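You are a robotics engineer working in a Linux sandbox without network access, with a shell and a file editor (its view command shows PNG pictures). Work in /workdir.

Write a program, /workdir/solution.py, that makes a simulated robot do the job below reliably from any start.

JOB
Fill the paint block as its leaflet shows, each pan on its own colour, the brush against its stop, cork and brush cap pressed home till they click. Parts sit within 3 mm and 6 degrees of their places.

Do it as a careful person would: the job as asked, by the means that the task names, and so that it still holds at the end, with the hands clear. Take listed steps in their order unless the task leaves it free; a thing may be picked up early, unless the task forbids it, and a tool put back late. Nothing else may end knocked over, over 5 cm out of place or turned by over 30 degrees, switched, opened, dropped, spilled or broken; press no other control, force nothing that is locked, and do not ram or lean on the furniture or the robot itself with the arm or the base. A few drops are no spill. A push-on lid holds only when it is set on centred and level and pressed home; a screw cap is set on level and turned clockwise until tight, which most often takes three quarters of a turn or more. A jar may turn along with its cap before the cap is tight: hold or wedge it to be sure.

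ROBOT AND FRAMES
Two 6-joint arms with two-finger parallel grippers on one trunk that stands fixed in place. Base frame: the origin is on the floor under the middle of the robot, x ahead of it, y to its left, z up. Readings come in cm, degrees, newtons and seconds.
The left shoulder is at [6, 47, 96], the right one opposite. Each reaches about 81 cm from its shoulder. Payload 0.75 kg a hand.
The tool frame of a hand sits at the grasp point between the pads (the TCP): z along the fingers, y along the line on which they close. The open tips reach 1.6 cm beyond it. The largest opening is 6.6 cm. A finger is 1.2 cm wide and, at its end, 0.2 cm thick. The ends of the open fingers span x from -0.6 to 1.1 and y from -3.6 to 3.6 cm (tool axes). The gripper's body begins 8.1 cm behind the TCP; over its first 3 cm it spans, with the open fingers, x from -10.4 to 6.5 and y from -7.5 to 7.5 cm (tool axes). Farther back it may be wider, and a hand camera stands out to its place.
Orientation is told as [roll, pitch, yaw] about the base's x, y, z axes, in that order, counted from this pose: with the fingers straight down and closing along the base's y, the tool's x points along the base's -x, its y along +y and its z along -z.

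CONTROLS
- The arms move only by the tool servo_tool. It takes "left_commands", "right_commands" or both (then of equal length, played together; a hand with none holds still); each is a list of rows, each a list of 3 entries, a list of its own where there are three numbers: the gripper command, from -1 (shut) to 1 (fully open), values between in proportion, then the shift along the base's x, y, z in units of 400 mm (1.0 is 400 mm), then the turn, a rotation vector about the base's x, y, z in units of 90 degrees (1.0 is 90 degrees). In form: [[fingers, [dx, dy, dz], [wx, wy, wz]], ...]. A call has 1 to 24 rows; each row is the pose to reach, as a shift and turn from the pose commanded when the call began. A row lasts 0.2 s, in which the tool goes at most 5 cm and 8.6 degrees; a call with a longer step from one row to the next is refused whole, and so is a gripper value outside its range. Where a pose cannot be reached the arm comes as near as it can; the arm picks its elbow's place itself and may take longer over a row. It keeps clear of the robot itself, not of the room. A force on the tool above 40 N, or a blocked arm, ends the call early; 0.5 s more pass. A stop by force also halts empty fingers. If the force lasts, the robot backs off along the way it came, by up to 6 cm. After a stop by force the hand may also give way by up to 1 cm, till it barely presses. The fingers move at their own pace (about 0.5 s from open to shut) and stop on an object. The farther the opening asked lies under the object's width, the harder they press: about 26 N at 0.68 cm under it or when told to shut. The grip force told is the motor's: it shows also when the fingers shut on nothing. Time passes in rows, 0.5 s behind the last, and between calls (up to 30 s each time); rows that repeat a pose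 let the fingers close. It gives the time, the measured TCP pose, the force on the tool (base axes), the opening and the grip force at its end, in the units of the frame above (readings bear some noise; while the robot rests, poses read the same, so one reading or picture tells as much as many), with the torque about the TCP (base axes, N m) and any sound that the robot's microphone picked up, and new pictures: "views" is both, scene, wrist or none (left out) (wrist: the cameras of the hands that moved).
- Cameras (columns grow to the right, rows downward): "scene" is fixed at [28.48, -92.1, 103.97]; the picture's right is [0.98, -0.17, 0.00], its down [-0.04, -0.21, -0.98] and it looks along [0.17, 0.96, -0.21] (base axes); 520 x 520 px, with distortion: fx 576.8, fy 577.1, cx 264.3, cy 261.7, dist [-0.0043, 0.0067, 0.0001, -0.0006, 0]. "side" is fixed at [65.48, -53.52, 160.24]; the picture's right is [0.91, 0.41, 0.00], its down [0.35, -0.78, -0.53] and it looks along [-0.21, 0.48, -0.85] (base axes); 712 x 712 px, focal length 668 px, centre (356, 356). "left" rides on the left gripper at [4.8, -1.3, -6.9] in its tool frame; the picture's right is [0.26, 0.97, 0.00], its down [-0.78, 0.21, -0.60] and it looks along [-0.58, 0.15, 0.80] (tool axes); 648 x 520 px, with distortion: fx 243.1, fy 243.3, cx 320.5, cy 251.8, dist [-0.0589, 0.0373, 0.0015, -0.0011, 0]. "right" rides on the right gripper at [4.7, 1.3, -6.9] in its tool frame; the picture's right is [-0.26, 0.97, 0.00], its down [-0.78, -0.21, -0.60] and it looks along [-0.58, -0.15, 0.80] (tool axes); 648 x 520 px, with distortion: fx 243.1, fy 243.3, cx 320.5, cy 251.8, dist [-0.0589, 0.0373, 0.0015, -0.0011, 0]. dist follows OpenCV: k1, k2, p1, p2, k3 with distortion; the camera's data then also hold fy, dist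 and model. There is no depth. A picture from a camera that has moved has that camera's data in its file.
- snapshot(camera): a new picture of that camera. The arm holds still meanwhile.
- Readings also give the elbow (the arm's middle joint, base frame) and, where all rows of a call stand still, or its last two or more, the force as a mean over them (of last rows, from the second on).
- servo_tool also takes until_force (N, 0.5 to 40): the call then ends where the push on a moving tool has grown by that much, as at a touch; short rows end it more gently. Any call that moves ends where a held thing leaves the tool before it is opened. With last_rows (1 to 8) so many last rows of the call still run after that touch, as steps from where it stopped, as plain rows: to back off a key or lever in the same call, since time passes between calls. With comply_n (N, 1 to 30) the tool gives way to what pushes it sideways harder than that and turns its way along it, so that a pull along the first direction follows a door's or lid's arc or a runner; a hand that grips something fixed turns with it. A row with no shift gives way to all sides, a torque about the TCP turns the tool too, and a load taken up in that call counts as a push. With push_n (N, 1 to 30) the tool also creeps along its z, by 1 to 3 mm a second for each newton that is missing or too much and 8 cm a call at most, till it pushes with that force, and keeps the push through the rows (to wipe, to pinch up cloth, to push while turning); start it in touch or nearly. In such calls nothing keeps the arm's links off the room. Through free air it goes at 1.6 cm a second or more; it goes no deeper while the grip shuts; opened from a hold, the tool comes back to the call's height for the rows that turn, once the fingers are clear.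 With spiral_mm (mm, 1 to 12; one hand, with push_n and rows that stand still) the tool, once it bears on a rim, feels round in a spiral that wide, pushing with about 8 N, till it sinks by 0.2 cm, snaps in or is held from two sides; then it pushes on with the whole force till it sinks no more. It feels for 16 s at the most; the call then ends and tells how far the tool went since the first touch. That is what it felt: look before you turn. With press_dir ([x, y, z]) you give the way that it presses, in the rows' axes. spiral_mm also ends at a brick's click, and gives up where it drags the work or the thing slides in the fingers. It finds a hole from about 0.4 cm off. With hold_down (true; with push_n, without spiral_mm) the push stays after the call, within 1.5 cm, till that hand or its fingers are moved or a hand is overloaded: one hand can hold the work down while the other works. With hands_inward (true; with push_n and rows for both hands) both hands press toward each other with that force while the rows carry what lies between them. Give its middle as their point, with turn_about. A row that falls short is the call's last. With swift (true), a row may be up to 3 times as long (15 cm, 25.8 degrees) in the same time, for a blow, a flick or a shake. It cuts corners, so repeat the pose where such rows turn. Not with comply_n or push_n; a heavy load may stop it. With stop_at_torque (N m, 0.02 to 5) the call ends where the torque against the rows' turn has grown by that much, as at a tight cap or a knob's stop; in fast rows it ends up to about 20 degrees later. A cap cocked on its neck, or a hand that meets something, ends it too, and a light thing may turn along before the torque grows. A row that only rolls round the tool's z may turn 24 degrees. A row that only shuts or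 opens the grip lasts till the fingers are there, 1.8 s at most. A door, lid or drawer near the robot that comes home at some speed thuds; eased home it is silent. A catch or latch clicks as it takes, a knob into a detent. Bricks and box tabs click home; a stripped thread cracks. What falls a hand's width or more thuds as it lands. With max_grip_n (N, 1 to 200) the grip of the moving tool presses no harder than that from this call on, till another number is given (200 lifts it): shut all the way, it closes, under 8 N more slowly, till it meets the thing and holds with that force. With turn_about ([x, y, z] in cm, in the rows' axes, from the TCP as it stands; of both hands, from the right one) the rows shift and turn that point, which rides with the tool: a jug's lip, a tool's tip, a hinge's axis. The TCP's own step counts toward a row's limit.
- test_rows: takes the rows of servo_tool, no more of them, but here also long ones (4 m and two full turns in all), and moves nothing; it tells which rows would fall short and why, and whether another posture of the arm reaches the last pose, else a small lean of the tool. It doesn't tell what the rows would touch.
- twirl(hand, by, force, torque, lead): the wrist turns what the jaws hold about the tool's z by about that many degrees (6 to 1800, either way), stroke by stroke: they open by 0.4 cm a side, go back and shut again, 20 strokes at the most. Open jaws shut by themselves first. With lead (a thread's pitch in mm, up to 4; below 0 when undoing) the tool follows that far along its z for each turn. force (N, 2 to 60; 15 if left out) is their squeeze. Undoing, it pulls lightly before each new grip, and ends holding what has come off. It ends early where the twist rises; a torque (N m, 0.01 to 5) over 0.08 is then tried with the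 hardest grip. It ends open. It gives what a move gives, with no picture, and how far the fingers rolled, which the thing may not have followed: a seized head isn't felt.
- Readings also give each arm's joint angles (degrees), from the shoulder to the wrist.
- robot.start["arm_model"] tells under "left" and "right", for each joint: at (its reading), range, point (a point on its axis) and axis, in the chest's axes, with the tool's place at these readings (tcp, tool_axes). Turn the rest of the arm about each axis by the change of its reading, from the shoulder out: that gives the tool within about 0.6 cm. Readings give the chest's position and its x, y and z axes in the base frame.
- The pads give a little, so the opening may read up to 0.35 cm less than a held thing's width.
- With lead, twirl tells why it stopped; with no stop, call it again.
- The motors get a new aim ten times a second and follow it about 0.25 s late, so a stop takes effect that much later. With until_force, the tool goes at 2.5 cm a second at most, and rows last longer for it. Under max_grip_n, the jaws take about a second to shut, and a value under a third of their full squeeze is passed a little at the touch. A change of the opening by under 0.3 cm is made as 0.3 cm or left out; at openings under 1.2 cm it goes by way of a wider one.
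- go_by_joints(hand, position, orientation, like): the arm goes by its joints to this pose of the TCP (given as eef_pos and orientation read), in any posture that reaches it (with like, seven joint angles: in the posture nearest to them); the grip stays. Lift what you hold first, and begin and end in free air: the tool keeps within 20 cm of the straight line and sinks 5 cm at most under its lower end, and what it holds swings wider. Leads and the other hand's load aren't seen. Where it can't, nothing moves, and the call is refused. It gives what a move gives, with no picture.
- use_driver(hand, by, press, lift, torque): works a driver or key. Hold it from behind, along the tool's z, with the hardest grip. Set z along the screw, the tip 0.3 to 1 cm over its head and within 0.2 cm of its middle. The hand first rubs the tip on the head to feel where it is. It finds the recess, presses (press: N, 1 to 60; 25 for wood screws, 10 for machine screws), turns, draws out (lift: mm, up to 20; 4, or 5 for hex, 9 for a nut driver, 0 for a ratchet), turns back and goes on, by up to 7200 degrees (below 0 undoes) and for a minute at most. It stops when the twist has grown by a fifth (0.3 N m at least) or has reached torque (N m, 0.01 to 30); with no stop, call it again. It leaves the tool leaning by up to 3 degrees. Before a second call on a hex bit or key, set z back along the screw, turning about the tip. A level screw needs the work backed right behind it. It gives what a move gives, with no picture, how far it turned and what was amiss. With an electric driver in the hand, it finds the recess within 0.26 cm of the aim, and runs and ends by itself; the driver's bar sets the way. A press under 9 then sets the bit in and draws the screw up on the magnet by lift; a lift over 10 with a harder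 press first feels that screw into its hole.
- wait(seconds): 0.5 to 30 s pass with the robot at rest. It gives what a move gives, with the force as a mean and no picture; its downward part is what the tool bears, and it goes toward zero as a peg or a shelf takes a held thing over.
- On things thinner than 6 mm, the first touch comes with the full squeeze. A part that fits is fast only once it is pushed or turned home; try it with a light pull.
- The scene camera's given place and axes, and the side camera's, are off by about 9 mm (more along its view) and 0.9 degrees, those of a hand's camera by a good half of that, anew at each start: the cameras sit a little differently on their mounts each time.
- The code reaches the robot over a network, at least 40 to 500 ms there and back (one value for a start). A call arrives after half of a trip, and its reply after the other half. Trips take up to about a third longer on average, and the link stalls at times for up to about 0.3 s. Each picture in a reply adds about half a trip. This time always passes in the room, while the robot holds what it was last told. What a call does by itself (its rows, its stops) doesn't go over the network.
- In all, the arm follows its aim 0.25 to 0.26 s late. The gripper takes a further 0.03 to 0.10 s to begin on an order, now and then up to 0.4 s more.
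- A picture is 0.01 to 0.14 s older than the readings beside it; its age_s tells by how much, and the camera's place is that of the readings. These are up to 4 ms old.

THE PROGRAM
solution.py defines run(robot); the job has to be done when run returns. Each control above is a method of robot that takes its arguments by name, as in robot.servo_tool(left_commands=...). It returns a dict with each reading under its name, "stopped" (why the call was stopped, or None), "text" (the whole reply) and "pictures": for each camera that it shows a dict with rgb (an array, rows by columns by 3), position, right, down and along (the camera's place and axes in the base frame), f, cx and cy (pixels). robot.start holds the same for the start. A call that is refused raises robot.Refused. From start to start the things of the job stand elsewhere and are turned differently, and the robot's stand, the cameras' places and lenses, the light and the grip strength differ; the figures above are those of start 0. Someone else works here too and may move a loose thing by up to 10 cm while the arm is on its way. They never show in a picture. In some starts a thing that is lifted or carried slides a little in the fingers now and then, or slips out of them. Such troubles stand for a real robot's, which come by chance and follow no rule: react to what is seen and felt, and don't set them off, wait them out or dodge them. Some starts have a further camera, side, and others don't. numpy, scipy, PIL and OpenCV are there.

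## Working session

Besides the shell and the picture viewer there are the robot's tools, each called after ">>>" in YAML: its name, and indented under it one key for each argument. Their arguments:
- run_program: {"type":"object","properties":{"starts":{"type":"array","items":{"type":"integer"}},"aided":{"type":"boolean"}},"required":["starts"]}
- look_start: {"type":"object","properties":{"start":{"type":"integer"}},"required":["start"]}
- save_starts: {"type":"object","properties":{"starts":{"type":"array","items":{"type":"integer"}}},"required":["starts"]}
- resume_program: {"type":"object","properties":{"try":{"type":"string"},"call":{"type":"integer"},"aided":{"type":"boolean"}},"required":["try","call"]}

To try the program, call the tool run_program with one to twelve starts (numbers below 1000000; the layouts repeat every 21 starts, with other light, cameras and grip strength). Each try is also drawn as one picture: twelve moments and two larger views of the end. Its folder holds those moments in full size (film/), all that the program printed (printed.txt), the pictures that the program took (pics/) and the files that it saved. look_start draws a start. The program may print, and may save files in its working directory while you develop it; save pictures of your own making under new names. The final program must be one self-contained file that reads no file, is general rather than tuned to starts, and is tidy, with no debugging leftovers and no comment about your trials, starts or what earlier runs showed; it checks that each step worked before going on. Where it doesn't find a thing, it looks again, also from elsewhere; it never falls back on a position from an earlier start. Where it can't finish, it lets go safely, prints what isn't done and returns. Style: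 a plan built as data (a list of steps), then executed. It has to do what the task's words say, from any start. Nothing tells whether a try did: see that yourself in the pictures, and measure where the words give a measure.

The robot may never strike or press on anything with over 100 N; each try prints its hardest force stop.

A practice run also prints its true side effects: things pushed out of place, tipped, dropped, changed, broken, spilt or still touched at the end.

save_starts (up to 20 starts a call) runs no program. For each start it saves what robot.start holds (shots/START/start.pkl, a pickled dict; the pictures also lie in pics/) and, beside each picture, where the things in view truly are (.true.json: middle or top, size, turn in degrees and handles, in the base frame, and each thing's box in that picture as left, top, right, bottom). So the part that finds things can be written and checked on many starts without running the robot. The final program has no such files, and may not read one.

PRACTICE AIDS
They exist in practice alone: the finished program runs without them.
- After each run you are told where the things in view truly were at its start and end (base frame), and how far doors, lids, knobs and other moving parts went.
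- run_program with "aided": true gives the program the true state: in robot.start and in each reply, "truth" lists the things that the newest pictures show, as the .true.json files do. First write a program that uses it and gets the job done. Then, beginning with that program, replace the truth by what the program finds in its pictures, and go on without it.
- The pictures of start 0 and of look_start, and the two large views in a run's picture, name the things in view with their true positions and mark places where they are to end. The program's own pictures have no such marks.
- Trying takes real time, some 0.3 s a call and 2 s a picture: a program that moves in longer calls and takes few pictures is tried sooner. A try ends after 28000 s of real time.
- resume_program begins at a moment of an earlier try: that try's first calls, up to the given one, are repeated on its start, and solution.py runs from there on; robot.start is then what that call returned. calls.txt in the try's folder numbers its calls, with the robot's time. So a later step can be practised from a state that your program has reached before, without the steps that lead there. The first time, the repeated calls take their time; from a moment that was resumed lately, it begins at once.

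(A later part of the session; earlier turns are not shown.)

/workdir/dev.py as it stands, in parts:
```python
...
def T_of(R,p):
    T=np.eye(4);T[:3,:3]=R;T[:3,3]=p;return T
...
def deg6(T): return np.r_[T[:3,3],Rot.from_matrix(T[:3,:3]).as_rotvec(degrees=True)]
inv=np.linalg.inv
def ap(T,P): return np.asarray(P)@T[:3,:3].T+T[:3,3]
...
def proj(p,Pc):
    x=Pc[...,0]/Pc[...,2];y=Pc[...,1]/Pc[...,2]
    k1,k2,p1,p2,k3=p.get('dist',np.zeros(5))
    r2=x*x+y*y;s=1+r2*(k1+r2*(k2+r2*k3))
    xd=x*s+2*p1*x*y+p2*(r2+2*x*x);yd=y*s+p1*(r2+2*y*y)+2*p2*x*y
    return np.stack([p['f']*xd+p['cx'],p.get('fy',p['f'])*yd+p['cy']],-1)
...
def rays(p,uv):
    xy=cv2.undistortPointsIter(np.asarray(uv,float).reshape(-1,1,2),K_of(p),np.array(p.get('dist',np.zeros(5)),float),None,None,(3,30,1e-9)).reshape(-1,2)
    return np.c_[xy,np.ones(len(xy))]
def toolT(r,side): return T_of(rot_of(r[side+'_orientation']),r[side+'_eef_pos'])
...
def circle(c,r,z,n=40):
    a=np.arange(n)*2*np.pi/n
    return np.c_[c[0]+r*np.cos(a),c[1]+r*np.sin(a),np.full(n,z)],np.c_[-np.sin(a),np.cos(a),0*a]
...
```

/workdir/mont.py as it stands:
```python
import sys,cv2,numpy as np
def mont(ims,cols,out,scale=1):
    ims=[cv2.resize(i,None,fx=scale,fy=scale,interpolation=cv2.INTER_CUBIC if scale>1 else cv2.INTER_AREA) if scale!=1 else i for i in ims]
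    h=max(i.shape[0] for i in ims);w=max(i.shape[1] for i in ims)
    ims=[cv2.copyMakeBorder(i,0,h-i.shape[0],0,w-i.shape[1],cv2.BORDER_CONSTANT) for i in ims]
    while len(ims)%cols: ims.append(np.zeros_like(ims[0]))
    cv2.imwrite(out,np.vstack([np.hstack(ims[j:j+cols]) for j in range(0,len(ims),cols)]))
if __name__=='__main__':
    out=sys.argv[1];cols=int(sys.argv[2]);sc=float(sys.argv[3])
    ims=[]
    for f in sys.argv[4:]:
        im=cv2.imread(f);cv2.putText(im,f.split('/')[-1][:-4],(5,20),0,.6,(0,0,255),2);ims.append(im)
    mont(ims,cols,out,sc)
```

View /workdir/my/a.png

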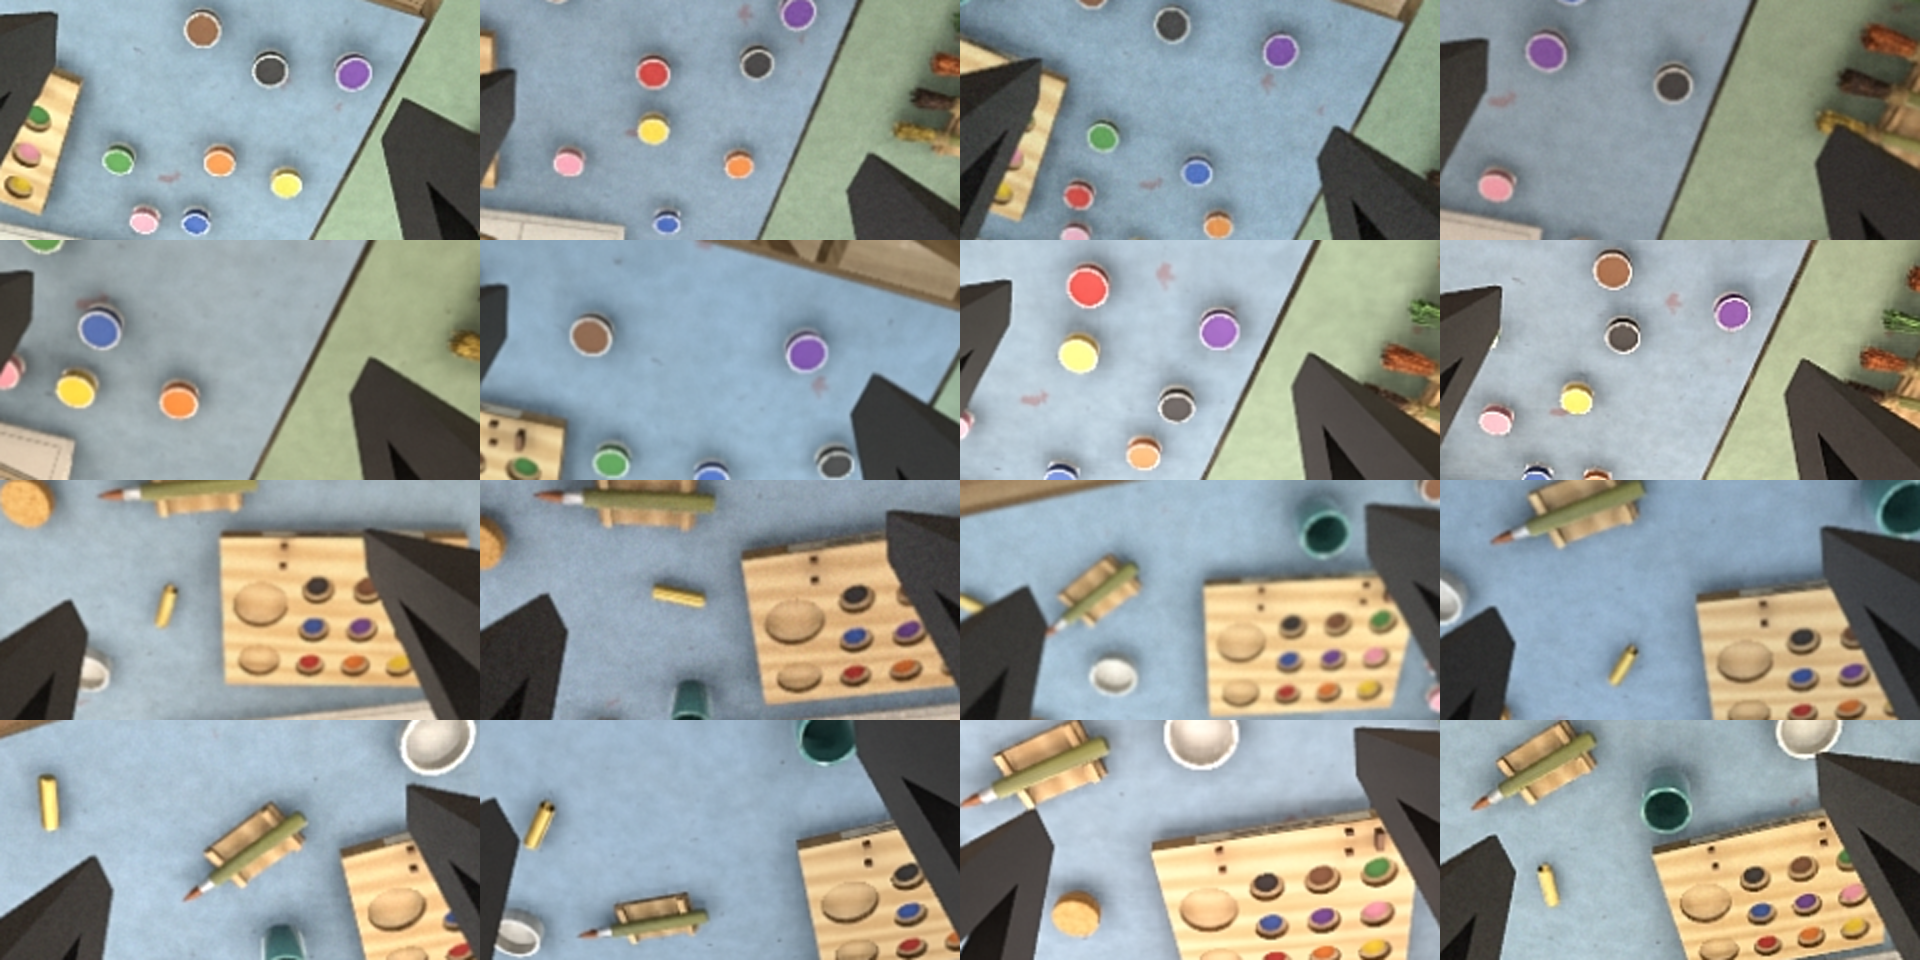

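```bash
cd /workdir; cat >> dev.py <<'EOF'
ACT=[0,1,3,4,5,6]
class Kin:
    def __init__(s,start,side):
        m=start['arm_model'][side];C=np.array(start['chest axes']).T;c=np.array(start['chest position'])
        s.q0=np.radians(np.array(m['at'])[ACT]);s.P=np.array(m['point'])[ACT]@C.T+c;s.A=np.array(m['axis'])[ACT]@C.T
        s.A/=np.linalg.norm(s.A,axis=1)[:,None]
        U,_,V=np.linalg.svd(C@np.array(m['tool_axes']).T);s.T0=T_of(U@V,C@m['tcp']+c)
    def fk(s,q,jac=False):
        T=np.eye(4);ax=[];pt=[]
        for a,p,d in zip(s.A,s.P,q-s.q0):
            ax.append(T[:3,:3]@a);pt.append(ap(T,p))
            R=cv2.Rodrigues(a*d)[0];T=T@T_of(R,p-R@p)
        T=T@s.T0
        if jac:
            ax=np.array(ax);return T,np.vstack([np.cross(ax,T[:3,3]-np.array(pt)).T,ax.T])
        return T
    def ik(s,T,q):
        q=q.copy()
        for _ in range(30):
            F,J=s.fk(q,True);e=np.r_[T[:3,3]-F[:3,3],Rot.from_matrix(T[:3,:3]@F[:3,:3].T).as_rotvec()]
            d=np.linalg.solve(J,e);q+=d*min(1,.3/abs(d).max())
            if abs(d).max()<1e-7:break
        return q
def qread(r,side): return np.radians(np.array(r[side+'_joint angles'])[ACT])
EOF
cat > e5.py <<'EOF'
from dev import *
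from mont import mont
st,log=pickle.load(open('runs/003_start0/log.pkl','rb'))
K=Kin(st,'right')
for r in log[:12]:
    q=qread(r,'right');T=toolT(r,'right')
    print(deg6(inv(K.fk(q))@T),np.degrees(K.ik(T,q)-q))
ims=[log[i]['pictures']['right']['rgb'][170:330,190:480,::-1] for i in (1,3,2,19)]
ims=[(255*(i/255.)**.6).astype(np.uint8) for i in ims]
mont(ims,2,'my/a.png',3.3)
EOF
python3 e5.py
```

```text
[-0.032 -0.05   0.068  0.052  0.123  0.08 ] [-0.074  0.283 -0.428  0.048  0.27   0.021]
[-0.018  0.005 -0.016  0.013  0.032  0.038] [-0.013  0.107 -0.236  0.013  0.161  0.025]
[-0.026  0.002  0.021  0.013  0.032  0.038] [-0.021  0.124 -0.194  0.012  0.103  0.018]
[-0.015 -0.028  0.002 -0.087 -0.068  0.04 ] [-0.037 -0.178  0.342  0.017 -0.274  0.002]
[-0.043 -0.015  0.046 -0.059  0.048  0.036] [-0.067  0.087 -0.08   0.078 -0.012 -0.045]
[ 0.029  0.028  0.02  -0.01   0.002 -0.062] [ 0.037  0.011  0.018  0.009 -0.035 -0.026]
[ 0.034  0.011 -0.004 -0.004 -0.006  0.002] [ 0.035 -0.042  0.069  0.    -0.034  0.037]
[-0.055 -0.024 -0.004 -0.025 -0.065  0.041] [-0.044  0.044 -0.08  -0.035 -0.021 -0.008]
[-0.01   0.014  0.003 -0.077 -0.048 -0.024] [-0.013 -0.018  0.039  0.078 -0.068 -0.045]
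[-0.016 -0.01   0.007 -0.01   0.022  0.035] [-0.025 -0.038  0.082  0.022 -0.054  0.008]
[ 0.054 -0.006  0.051  0.064  0.065  0.058] [0.041 0.027 0.059 0.016 0.005 0.093]
[ 0.033  0.062 -0.016 -0.081  0.019 -0.046] [ 0.049  0.005 -0.043  0.074 -0.015 -0.035]
```

View /workdir/my/a.png

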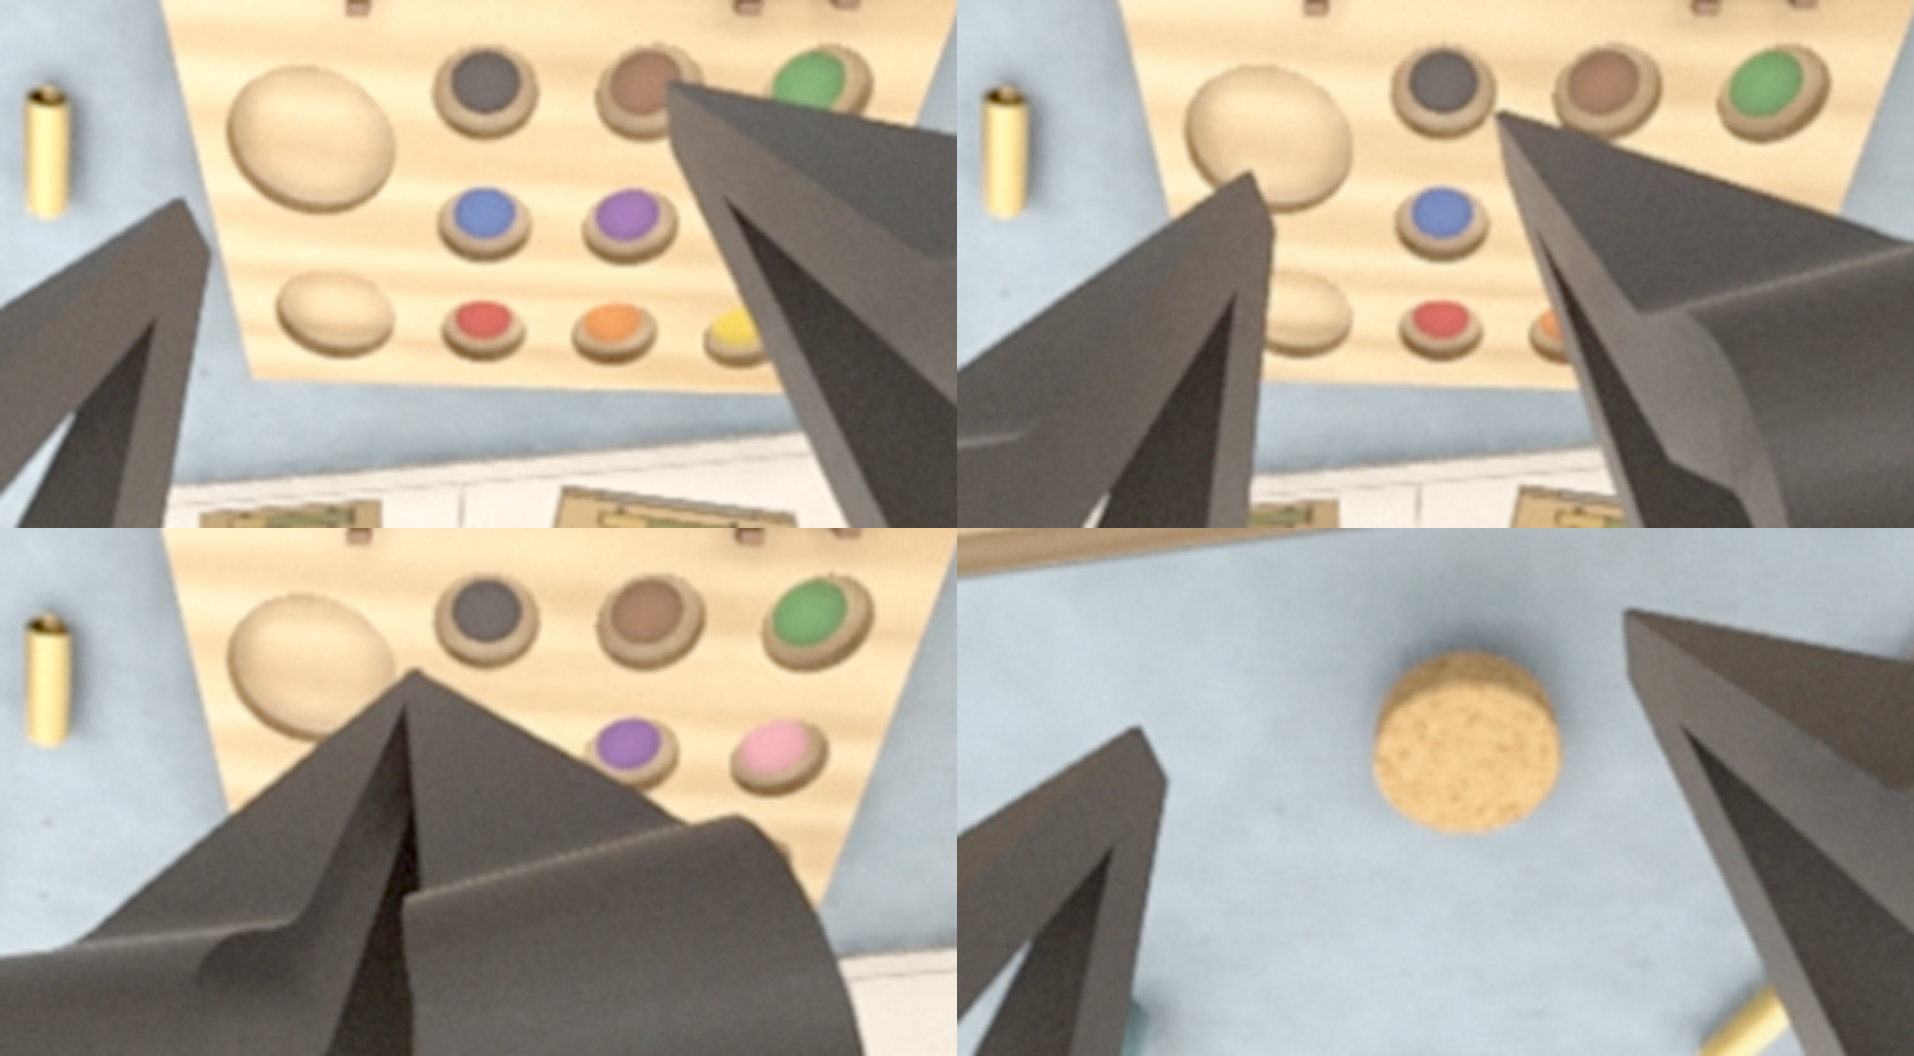

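```bash
cd /workdir; cat > e6.py <<'EOF'
from dev import *
from mont import mont
from scipy.sparse import lil_matrix
st,log=pickle.load(open('runs/003_start0/log.pkl','rb'))
def Mnom(side):
    s=pickle.load(open('shots/0/start.pkl','rb'))
    if side=='right': return T_of(Rot.from_rotvec([-25.684,-33.357,100.79],degrees=True).as_matrix(),[4.79,1.26,-6.92])
    return T_of(Rot.from_rotvec([-31.164,-23.965,72.429],degrees=True).as_matrix(),[4.79,-1.22,-6.93])
p=log[1]['pictures']['right'];M=Mnom('right')
for nm,a,b in [('A',(245.2,230.3),(392.4,194.8)),('B',(253.6,246.4),(393.6,213.9))]:
    r=rays(p,[a,b])@M[:3,:3].T
    # points differ by (0,6.61,0)
    s=np.linalg.lstsq(np.c_[-r[0],r[1]],[0,6.61,0],rcond=None)[0]
    print(nm,M[:3,3]+r[0]*s[0],M[:3,3]+r[1]*s[1])
for nm,a,y in [('C',(240,330),-3.3),('C',(447,330),3.3)]:
    r=(rays(p,[a])@M[:3,:3].T)[0];print(nm,M[:3,3]+r*(y-M[1,3])/r[1])
for nm,a in [('D',(190,262.4)),('D',(480,207.9))]:
    r=(rays(p,[a])@M[:3,:3].T)[0];print(nm,[M[:3,3]+r*(z-M[2,3])/r[2] for z in(-1,-2,-3)])
EOF
python3 e6.py
```

```text
A [ 0.097 -3.512  2.461] [0.117 3.098 2.471]
B [-0.853 -3.531  2.5  ] [-0.818  3.079  2.521]
C [-1.459 -3.3   -1.795]
C [-1.94   3.3   -2.685]
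D [array([ 1.194, -3.977, -1.   ]), array([ 1.802, -3.093, -2.   ]), array([ 2.409, -2.208, -3.   ])]
D [array([ 0.868,  4.725, -1.   ]), array([ 1.53,  4.14, -2.  ]), array([ 2.193,  3.555, -3.   ])]
```

```bash
cd /workdir; cat > e6.py <<'EOF'
from dev import *
from mont import mont
from scipy.sparse import lil_matrix
st,log=pickle.load(open('runs/003_start0/log.pkl','rb'))
def Mnom(side):
    if side=='right': return T_of(Rot.from_rotvec([-25.684,-33.357,100.79],degrees=True).as_matrix(),[4.79,1.26,-6.92])
    return T_of(Rot.from_rotvec([-31.164,-23.965,72.429],degrees=True).as_matrix(),[4.79,-1.22,-6.93])
P0=np.array([.55,1.6, -.4,1.6, -1.3, 0.,0., .55,.1, 2.2,1.5])
def model(P,w):
    xa,za,xb,zb,xc,yi,yc,xa2,ya2,xd,yd=P
    X=[];Tn=[]
    for s in(-1,1):
        A=np.array([xa,s*(w/2+yi),za]);B=np.array([xb,s*(w/2+yi),zb]);C=np.array([xc,s*(w/2+yc),-3]);A2=np.array([xa2,s*(w/2+ya2),za]);D=np.array([xd,s*(w/2+yd),-2])
        for a,b,n,lo,hi in((D,A2,20,.2,.95),(A,B,8,.2,.8),(B,C,20,.05,.9)):
            t=np.linspace(lo,hi,n)[:,None];X.append(a+(b-a)*t);Tn.append(np.tile(s*(b-a)/np.linalg.norm(b-a),(n,1)))
    return np.vstack(X),np.vstack(Tn)
def normals(p,T,X,Tn):
    uv=proj(p,ap(T,X));t=proj(p,ap(T,X+1e-3*Tn))-uv;t/=np.linalg.norm(t,axis=1)[:,None];return uv,np.c_[-t[:,1],t[:,0]]
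def meas(p,L,T,X,Tn,rng):
    uv,n=normals(p,T,X,Tn);s=np.arange(-rng-1,rng+1.01,.25);q=uv[:,None]+n[:,None]*s[None,:,None]
    v=map_coordinates(L,[q[...,1],q[...,0]],order=1,mode='nearest')
    g=v[:,4:]-v[:,:-4];ss=s[2:-2];k=np.clip(g.argmax(1),1,len(ss)-2);I=np.arange(len(k));a,b,c=g[I,k-1],g[I,k],g[I,k+1]
    off=ss[k]+.25*np.clip(.5*(a-c)/(a-2*b+c-1e-9),-1,1)
    return b>8,uv+n*off[:,None],n
D=[]
for i in range(40):
    s=pickle.load(open(f'shots/{i}/start.pkl','rb'))
    for side in('left','right'): D.append((s['pictures'][side],side,s[side+'_grip_width'],len(D)))
D.append((log[3]['pictures']['right'],'right',3.29,1));D.append((log[19]['pictures']['right'],'right',6.61,1));D.append((log[1]['pictures']['right'],'right',6.61,1))
Ls=[cv2.GaussianBlur(d[0]['rgb'].astype(np.float32).max(2),(0,0),.6) for d in D]
P=P0.copy();E=np.zeros((80,6))
def Tof(e,side): return inv(T_of(Rot.from_rotvec(e[3:]).as_matrix()@Mnom(side)[:3,:3],Mnom(side)[:3,3]+e[:3]))
for (p,side,w,j),L in zip(D[:80],Ls):
    X,Tn=model(P,w);uv,n=normals(p,Tof(E[j],side),X,Tn)
    G=np.stack(np.meshgrid(*[np.arange(-1.4,1.41,.14)]*3),-1).reshape(-1,3)
    T=Tof(E[j],side);u=proj(p,ap(T,X[None]-G[:,None]))
    Lb=np.log(cv2.GaussianBlur(L,(0,0),1.5)+10)
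    f=lambda q:map_coordinates(Lb,[q[...,1],q[...,0]],order=0,mode='nearest')
    sc=np.clip(f(u+3*n)-f(u-3*n),-.3,.5).mean(1);E[j,:3]=G[sc.argmax()]
for it,rng in enumerate([8,6,4,3,2,2]):
    Ms=[meas(p,L,Tof(E[j],side),*model(P,w),rng) for (p,side,w,j),L in zip(D,Ls)]
    def f(x):
        Q=x[:11];e=x[11:].reshape(80,6);o=[];mo={w:model(Q,w)[0] for w in {d[2] for d in D}}
        for (p,side,w,j),(ok,m,n) in zip(D,Ms): o.append(((proj(p,ap(Tof(e[j],side),mo[w]))-m)*n).sum(1)*ok)
        o.append((e/[.4,.4,.4,.005,.005,.005]).ravel()*.1);o.append((Q-P0)*.3)
        return np.concatenate(o)
    N=96;S=lil_matrix((len(D)*N+480+11,491))
    for k,d in enumerate(D):S[k*N:k*N+N,:11]=1;S[k*N:k*N+N,11+6*d[3]:17+6*d[3]]=1
    for k in range(480):S[len(D)*N+k,11+k]=1
    for k in range(11):S[len(D)*N+480+k,k]=1
    from scipy.optimize._numdiff import approx_derivative
    x=np.r_[P,E.ravel()]
    for _ in range(4):
        r=f(x);J=approx_derivative(f,x,sparsity=S,method='2-point').toarray();W=1/(1+(r/(rng/6))**2);W[len(D)*N:]=1
        x-=np.linalg.solve(J.T@(J*W[:,None]),J.T@(W*r))
    P=x[:11];E=x[11:].reshape(80,6);print(rng,np.median(abs(r[:len(D)*N])),P)
print(E[:,:3].mean(0),E[:,:3].std(0),np.degrees(E[:,3:]).std(0));print(E[:10])
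ims=[]
for (p,side,w,j) in D[:9]+D[-3:]:
    im=cv2.resize(p['rgb'][150:370,170:490,::-1],None,fx=1.5,fy=1.5)
    for u in proj(p,ap(Tof(E[j],side),model(P,w)[0])):cv2.circle(im,tuple(np.round((u-[170,150]+.5)*1.5-.5).astype(int)),1,(0,0,255),-1)
    ims.append(im)
mont(ims,4,'my/a.png')
EOF
time python3 e6.py
```

```text
8 0.38780732561866293 [-2.3    0.142 -0.256  0.098 -1.494  0.039  0.442  0.671  0.087  1.186 -0.426]
6 0.07232239095031512 [-1.243  0.681 -0.134  0.896 -1.292  0.022  0.293  0.813  0.212  1.749 -0.511]
4 0.06906558878554808 [ 0.99   1.979 -0.165  1.784 -1.584  0.03   0.347  0.589  0.407  2.01  -0.531]
3 0.13908962941897995 [-0.298  1.286 -0.246  1.314 -1.352  0.068  0.263  0.783  0.243  1.963 -0.272]
2 0.10453232711677779 [ 1.211  2.288 -0.177  1.45  -1.332  0.039  0.249  0.452  0.29   1.922 -0.118]
2 0.11413622575649765 [-1.646  0.479 -0.274  0.734 -1.354  0.072  0.303  1.035 -0.129  1.776  0.146]
[ 0.037 -0.024 -0.884] [0.366 0.377 0.519] [0.494 0.566 1.178]
[[-0.386 -0.139 -0.573  0.001 -0.004 -0.009]
 [ 0.684  0.306 -1.956 -0.006  0.008  0.012]
 [ 0.346 -0.044  0.018 -0.003  0.006 -0.009]
 [ 0.032 -0.298 -0.737 -0.007  0.001  0.01 ]
 [ 0.67  -0.821 -1.798 -0.012  0.007 -0.042]
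 [-0.159 -0.343 -0.793 -0.006  0.012  0.005]
 [-0.132 -0.059 -0.367  0.011  0.01  -0.015]
 [ 0.214  0.243 -0.882 -0.007  0.005  0.025]
 [ 0.089  0.193 -0.738  0.001  0.001 -0.028]
 [ 0.818 -0.311 -1.374  0.002  0.017  0.01 ]]
real	0m17.671s
user	0m19.896s
sys	0m0.679s
```

View /workdir/my/a.png

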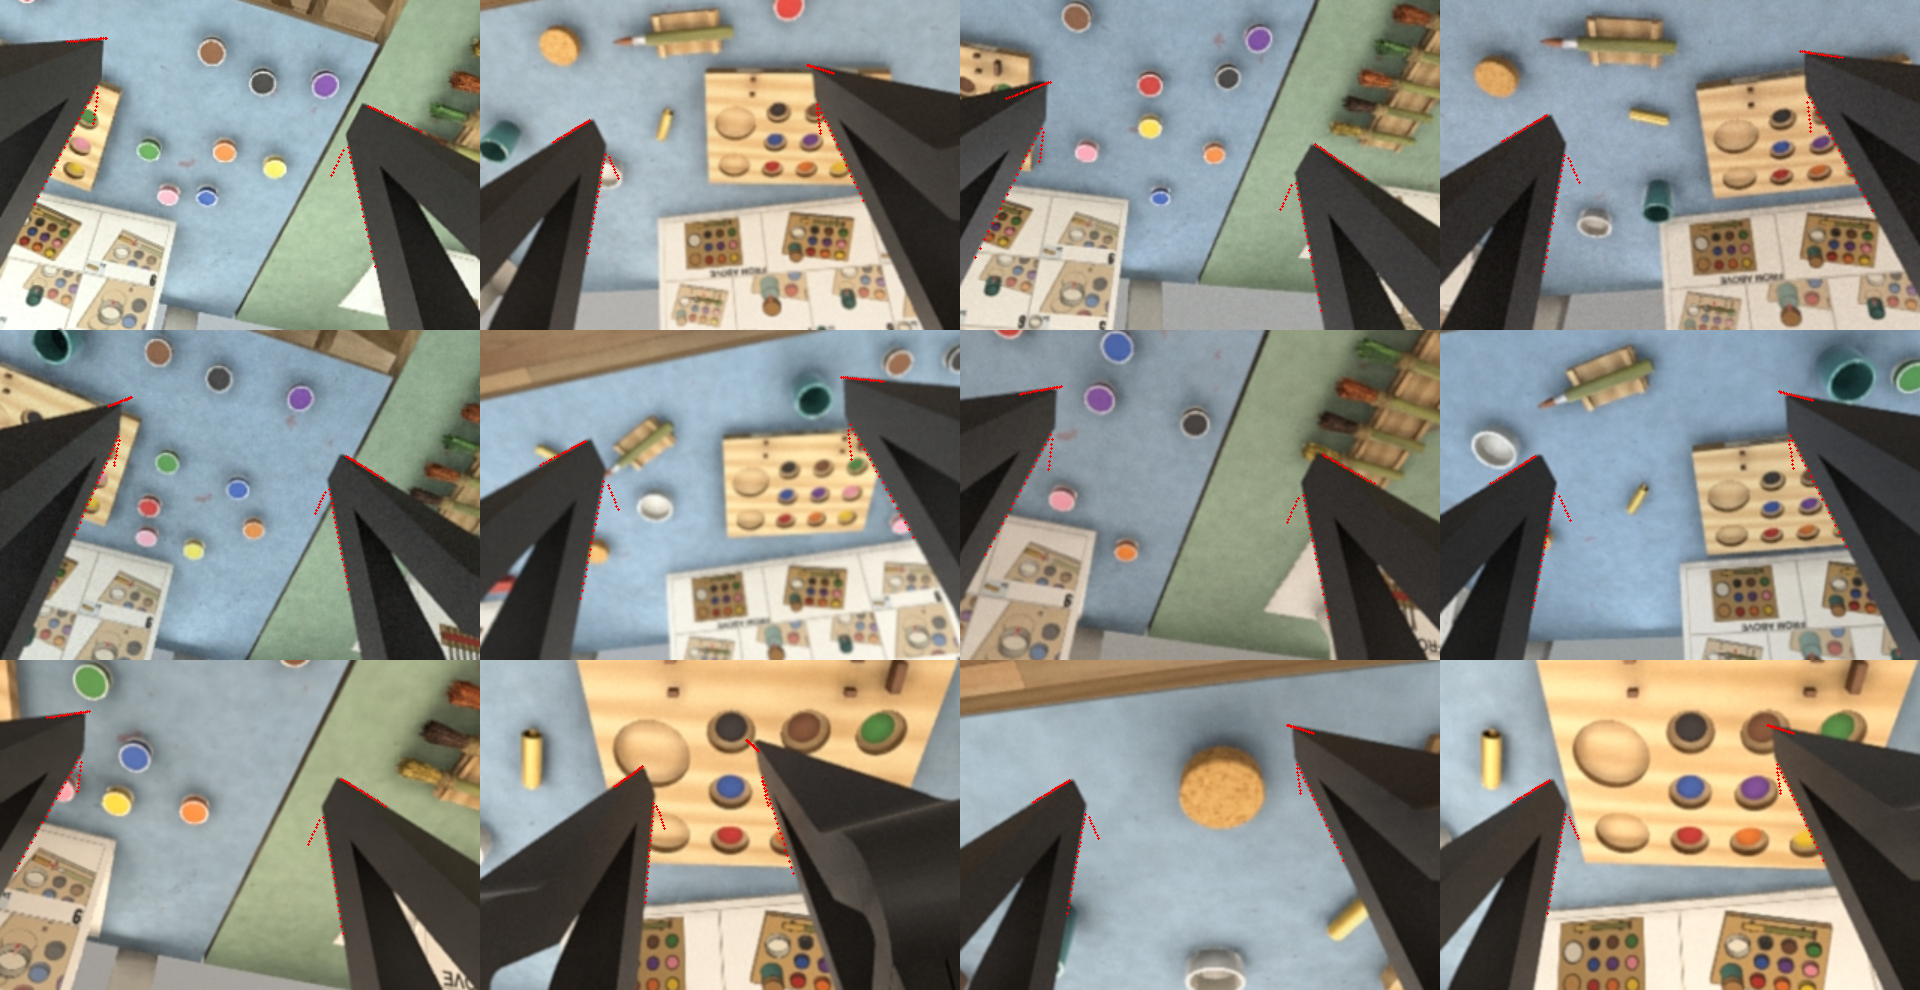

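```bash
cd /workdir; cat > e7.py <<'EOF'
from dev import *
from mont import mont
from scipy.sparse import lil_matrix
st,log=pickle.load(open('runs/003_start0/log.pkl','rb'))
def Mnom(side):
    if side=='right': return T_of(Rot.from_rotvec([-25.684,-33.357,100.79],degrees=True).as_matrix(),[4.79,1.26,-6.92])
    return T_of(Rot.from_rotvec([-31.164,-23.965,72.429],degrees=True).as_matrix(),[4.79,-1.22,-6.93])
p=log[1]['pictures']['right'];M=Mnom('right').copy();M[:3,3]+=[.45,.21,-.85]
r=rays(p,[(245.2,230.3),(392.4,194.8),(253.6,246.4),(393.6,213.9),(240,330),(447,330),(190,262.4),(480,207.9)])@M[:3,:3].T
def line(i,j):
    n1=np.cross(r[i],r[j])*[1,-1,1];n2=np.cross(r[i+1],r[j+1]);d=np.cross(n1,n2);return d/d[2]
A=np.array([.55,3.305,1.62]);B=np.array([-.39,3.305,1.66])
dD=line(0,6);dC=line(2,4);print(dD,dC)
P0=np.r_[.55,0,1.62,-.39,0,1.66,dD[:2],dC[:2]]
def corners(P,w):
    out=[]
    for s in(-1,1):
        A=P[:3]+[0,w/2,0];B=P[3:6]+[0,w/2,0]
        out.append(np.array([A-2.5*np.r_[P[6:8],1],A,B,B-4*np.r_[P[8:10],1]])*[1,s,1])
    return np.array(out)
def Tof(e,side): return inv(T_of(Rot.from_rotvec(e[3:]).as_matrix()@Mnom(side)[:3,:3],Mnom(side)[:3,3]+e[:3]))
def model(P,w):
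    X=[];Tn=[]
    for s,c in zip((-1,1),corners(P,w)):
        for k,n,lo,hi in((0,20,.05,.92),(1,8,.2,.8),(2,20,.05,.95)):
            a,b=c[k],c[k+1];t=np.linspace(lo,hi,n)[:,None];X.append(a+(b-a)*t);Tn.append(np.tile(s*(b-a)/np.linalg.norm(b-a),(n,1)))
    return np.vstack(X),np.vstack(Tn)
def normals(p,T,X,Tn):
    uv=proj(p,ap(T,X));t=proj(p,ap(T,X+1e-3*Tn))-uv;t/=np.linalg.norm(t,axis=1)[:,None];return uv,np.c_[-t[:,1],t[:,0]]
def meas(p,L,T,X,Tn,rng):
    uv,n=normals(p,T,X,Tn);s=np.arange(-rng-1,rng+1.01,.25);q=uv[:,None]+n[:,None]*s[None,:,None]
    v=map_coordinates(L,[q[...,1],q[...,0]],order=1,mode='nearest')
    g=v[:,4:]-v[:,:-4];ss=s[2:-2];k=np.clip(g.argmax(1),1,len(ss)-2);I=np.arange(len(k));a,b,c=g[I,k-1],g[I,k],g[I,k+1]
    off=ss[k]+.25*np.clip(.5*(a-c)/(a-2*b+c-1e-9),-1,1)
    return b>8,uv+n*off[:,None],n
D=[]
for i in range(40):
    s=pickle.load(open(f'shots/{i}/start.pkl','rb'))
    for side in('left','right'): D.append((s['pictures'][side],side,s[side+'_grip_width'],len(D)))
D.append((log[3]['pictures']['right'],'right',3.29,1));D.append((log[19]['pictures']['right'],'right',6.61,1));D.append((log[1]['pictures']['right'],'right',6.61,1))
Ls=[cv2.GaussianBlur(d[0]['rgb'].astype(np.float32).max(2),(0,0),.6) for d in D]
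P=P0.copy();E=np.zeros((80,6))
for (p,side,w,j),L in zip(D[:80],Ls):
    X,Tn=model(P,w);uv,n=normals(p,Tof(E[j],side),X,Tn)
    G=np.stack(np.meshgrid(*[np.arange(-1.4,1.41,.14)]*3),-1).reshape(-1,3)
    T=Tof(E[j],side);u=proj(p,ap(T,X[None]-G[:,None]))
    Lb=np.log(cv2.GaussianBlur(L,(0,0),1.5)+10)
    f=lambda q:map_coordinates(Lb,[q[...,1],q[...,0]],order=0,mode='nearest')
    sc=np.clip(f(u+3*n)-f(u-3*n),-.3,.5).mean(1);E[j,:3]=G[sc.argmax()]
for it,rng in enumerate([6,4,3,2,2]):
    Ms=[meas(p,L,Tof(E[j],side),*model(P,w),rng) for (p,side,w,j),L in zip(D,Ls)]
    def f(x):
        Q=x[:10];e=x[10:].reshape(80,6);o=[];mo={w:model(Q,w)[0] for w in {d[2] for d in D}}
        for (p,side,w,j),(ok,m,n) in zip(D,Ms): o.append(((proj(p,ap(Tof(e[j],side),mo[w]))-m)*n).sum(1)*ok)
        o.append((e/[.4,.4,.4,.005,.005,.005]).ravel()*.5);o.append((Q-P0)*.3)
        return np.concatenate(o)
    N=96;S=lil_matrix((len(D)*N+480+10,490))
    for k,d in enumerate(D):S[k*N:k*N+N,:10]=1;S[k*N:k*N+N,10+6*d[3]:16+6*d[3]]=1
    for k in range(480):S[len(D)*N+k,10+k]=1
    for k in range(10):S[len(D)*N+480+k,k]=1
    from scipy.optimize._numdiff import approx_derivative
    x=np.r_[P,E.ravel()]
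    for _ in range(4):
        r=f(x);J=approx_derivative(f,x,sparsity=S,method='2-point').toarray();W=1/(1+(r/(rng/6))**2);W[len(D)*N:]=1
        x-=np.linalg.solve(J.T@(J*W[:,None]),J.T@(W*r))
    P=x[:10];E=x[10:].reshape(80,6);print(rng,np.median(abs(r[:len(D)*N])),P)
print(E[:,:3].mean(0),E[:,:3].std(0),np.degrees(E[:,3:]).std(0));print(E[:4])
ims=[]
for (p,side,w,j) in D[:5]+D[-3:]:
    im=cv2.resize(p['rgb'][150:370,170:490,::-1],None,fx=1.5,fy=1.5)
    for u in proj(p,ap(Tof(E[j],side),model(P,w)[0])):cv2.circle(im,tuple(np.round((u-[170,150]+.5)*1.5-.5).astype(int)),1,(0,0,255),-1)
    ims.append(im)
mont(ims,4,'my/a.png')
EOF
time python3 e7.py
```

```text
[-0.234 -0.428  1.   ] [ 0.371 -0.088  1.   ]
6 0.15467439645476289 [ 0.782  0.062  1.766 -0.217  0.016  1.665 -0.202 -0.423  0.343 -0.09 ]
4 0.1554645922394029 [ 0.775  0.068  1.783 -0.225  0.02   1.673 -0.205 -0.416  0.342 -0.09 ]
3 0.16019532351126425 [ 0.776  0.068  1.78  -0.223  0.02   1.672 -0.206 -0.416  0.343 -0.09 ]
2 0.1605820091070718 [ 0.782  0.063  1.765 -0.217  0.015  1.661 -0.204 -0.422  0.344 -0.091]
2 0.1601818160332459 [ 0.785  0.06   1.759 -0.213  0.013  1.655 -0.203 -0.423  0.344 -0.091]
[-0.    -0.027 -0.   ] [0.417 0.304 0.52 ] [0.245 0.21  0.284]
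[[-0.478 -0.086  0.212 -0.001  0.002  0.002]
 [ 0.751  0.275 -0.955  0.001 -0.004  0.001]
 [ 0.315 -0.008  0.953 -0.002  0.002 -0.006]
 [ 0.006 -0.327  0.173 -0.002 -0.002  0.001]]
real	0m16.200s
user	0m17.593s
sys	0m0.468s
```

View /workdir/my/a.png

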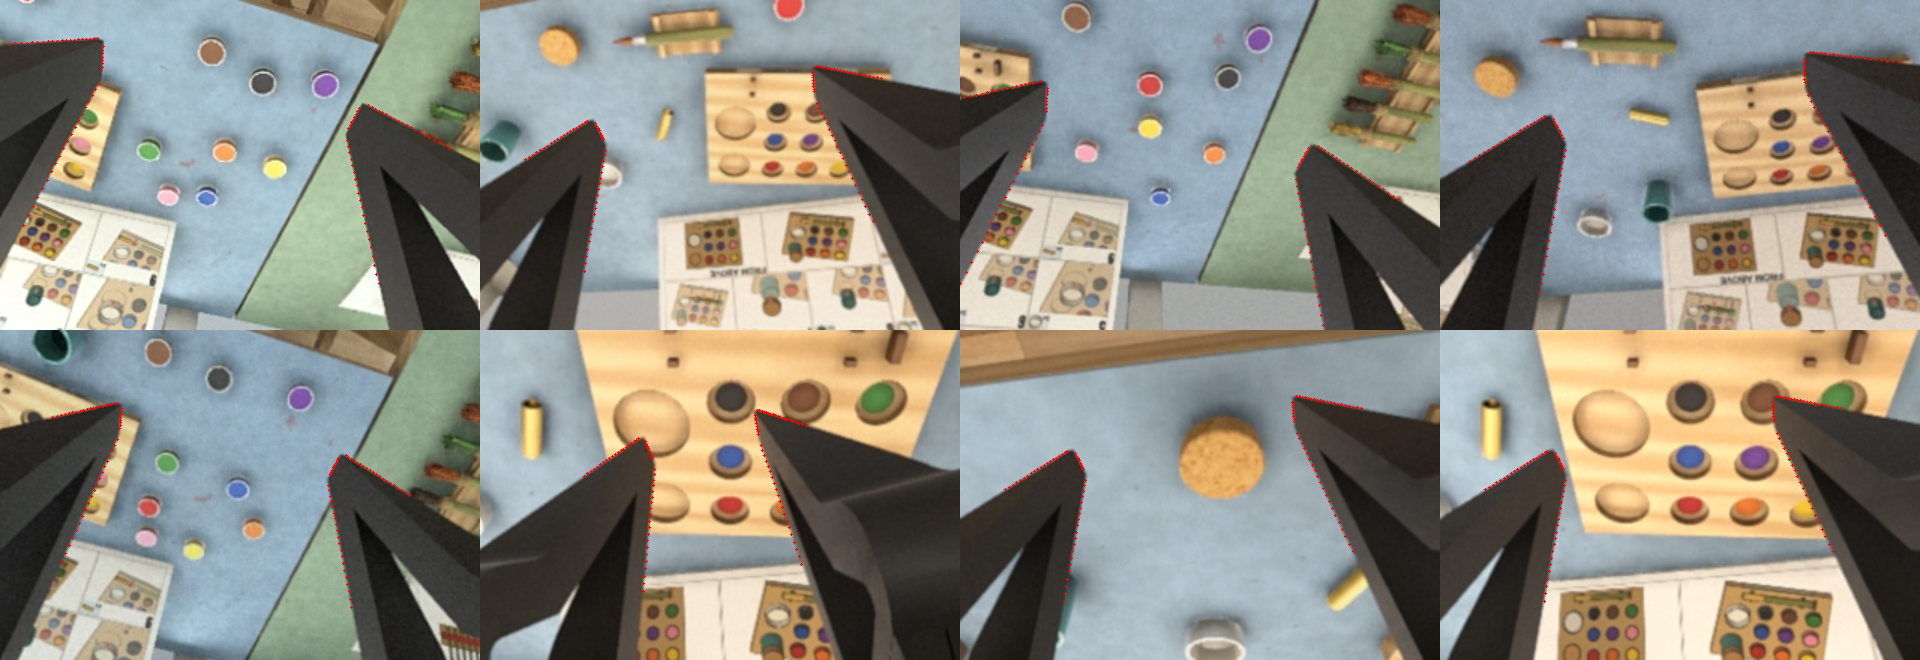

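```bash
cd /workdir
cat > base.py <<'EOF'
import numpy as np, cv2, pickle
from scipy.spatial.transform import Rotation as Rot
np.set_printoptions(precision=2,suppress=True,linewidth=200)
R0=np.diag([-1.,1,-1])
def rot_of(o): return Rot.from_euler('xyz',o,degrees=True).as_matrix()@R0
def T_of(R,p):
    T=np.eye(4);T[:3,:3]=R;T[:3,3]=p;return T
inv=np.linalg.inv
def ap(T,P): return np.asarray(P)@T[:3,:3].T+T[:3,3]
def toolT(r,side): return T_of(rot_of(r[side+'_orientation']),r[side+'_eef_pos'])
def rz(d): return Rot.from_euler('z',d,degrees=True).as_matrix()
def ry(d): return Rot.from_euler('y',d,degrees=True).as_matrix()
ACT=[0,1,3,4,5,6]
class Kin:
    def __init__(s,start,side):
        m=start['arm_model'][side];C=np.array(start['chest axes']).T;c=np.array(start['chest position'])
        s.q0=np.radians(np.array(m['at'])[ACT]);s.P=np.array(m['point'])[ACT]@C.T+c;s.A=np.array(m['axis'])[ACT]@C.T
        s.A/=np.linalg.norm(s.A,axis=1)[:,None]
        U,_,V=np.linalg.svd(C@np.array(m['tool_axes']).T);s.T0=T_of(U@V,C@m['tcp']+c)
    def fk(s,q,jac=False):
        T=np.eye(4);ax=[];pt=[]
        for a,p,d in zip(s.A,s.P,q-s.q0):
            ax.append(T[:3,:3]@a);pt.append(ap(T,p))
            R=cv2.Rodrigues(a*d)[0];T=T@T_of(R,p-R@p)
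        T=T@s.T0
        if jac:
            ax=np.array(ax);return T,np.vstack([np.cross(ax,T[:3,3]-np.array(pt)).T,ax.T])
        return T
    def ik(s,T,q):
        q=q.copy()
        for _ in range(40):
            F,J=s.fk(q,True);e=np.r_[T[:3,3]-F[:3,3],Rot.from_matrix(T[:3,:3]@F[:3,:3].T).as_rotvec()]
            d=np.linalg.solve(J,e);q+=d*min(1,.2/abs(d).max())
            if abs(d).max()<1e-7:break
        return q
def qread(r,side): return np.radians(np.array(r[side+'_joint angles'])[ACT])
LOG=[]
class Arm:
    def __init__(s,robot,side):
        s.r=robot;s.side=side;s.last=robot.start;s.g=1.0;s.K=Kin(robot.start,side);s.T=s.K.T0.copy();s.qc=s.K.q0.copy()
        s.sh=np.array([6,47 if side=='left' else -47,96.])
    def pose(s,p,tilt,dyaw=0):
        az=np.degrees(np.arctan2(p[1]-s.sh[1],p[0]-s.sh[0]))+dyaw
        return T_of(rz(az)@ry(-tilt)@R0,p)
    def need(s,p,D=59.3):
        for t in range(60):
            if np.linalg.norm(ap(s.pose(p,t),[0,0,-20])-s.sh)<D:return t
        return 99
    def goq(s,q,g=None,tag='',step=3,hold=2,**kw):
        if g is not None:s.g=g
        T=s.K.fk(q)
        n=int(max(1,np.ceil(np.linalg.norm(T[:3,3]-s.T[:3,3])/step),np.ceil(np.degrees(abs(q-s.qc).max())/5)))
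        if n>20:
            s.goq((q+s.qc)/2,hold=0);return s.goq(q,None,tag,step,hold,**kw)
        rows=[]
        for k in range(1,n+1):
            U=s.K.fk(s.qc+(q-s.qc)*k/n)
            rows.append([s.g,list((U[:3,3]-s.T[:3,3])/40),list(Rot.from_matrix(U[:3,:3]@s.T[:3,:3].T).as_rotvec(degrees=True)/90)])
        rows+=[rows[-1]]*hold
        s.last=r=s.r.servo_tool(**{s.side+'_commands':rows},**kw)
        s.T=T;s.qc=q.copy()
        LOG.append((s.side,tag,q.copy(),r))
        extra=[l for l in r['text'].split('\n') if ':' not in l or not l.startswith(('t:','left_','right_','chest','right joints','left joints'))]
        if extra or r['stopped']:print(tag,extra,r['stopped'])
        return r
    def go(s,T,g=None,**kw): return s.goq(s.K.ik(T,s.qc),g,**kw)
EOF
cat base.py > solution.py; cat >> solution.py <<'EOF'
def run(robot):
    T={t['name']:t for t in robot.start['truth']}
    b=np.array(T['paint block']['centre'])
    rng=np.random.default_rng(1)
    for side,sg in(('left',1),('right',-1)):
        A=Arm(robot,side)
        A.go(A.pose([35,sg*25,95],10))
        for k in range(26):
            while True:
                p=np.array([b[0]+rng.uniform(-14,0),b[1]+sg*rng.uniform(-4,16),rng.uniform(83,93)])
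                t=A.need(p)
                if t<30:break
            t=max(t+2,rng.uniform(0,32))
            dy=rng.choice([0,0,0,-25,25,50*sg]) if t>A.need(p)+8 or A.need(p,56)==0 else 0
            U=A.pose(p,t,dy)
            if np.linalg.norm(ap(U,[0,0,-20])-A.sh)>59.8:continue
            A.go(U,tag='pose',views='wrist')
        p=np.array([b[0]-7,b[1]+sg*5,84]);t=max(15,A.need(p)+2)
        A.go(A.pose(p,t),tag='pose',views='wrist')
        q0=A.qc.copy()
        for j in range(6):
            amp=[.6,1.2,1.5,2.5,2.5,2.5][j]
            for k,a in enumerate([1,2,3,2.5,2,1.5,1,.5,0,-.5,-1,-.5,0]):
                q=q0.copy();q[j]+=np.radians(a*amp)
                A.goq(q,tag=f'j{j}',**({'views':'wrist'} if j in(0,3,5) and side=='left' else {}))
        A.go(A.pose([30,sg*35,95],10))
    pickle.dump((robot.start,LOG),open('log.pkl','wb'))
EOF
```

```text
(no output)
```

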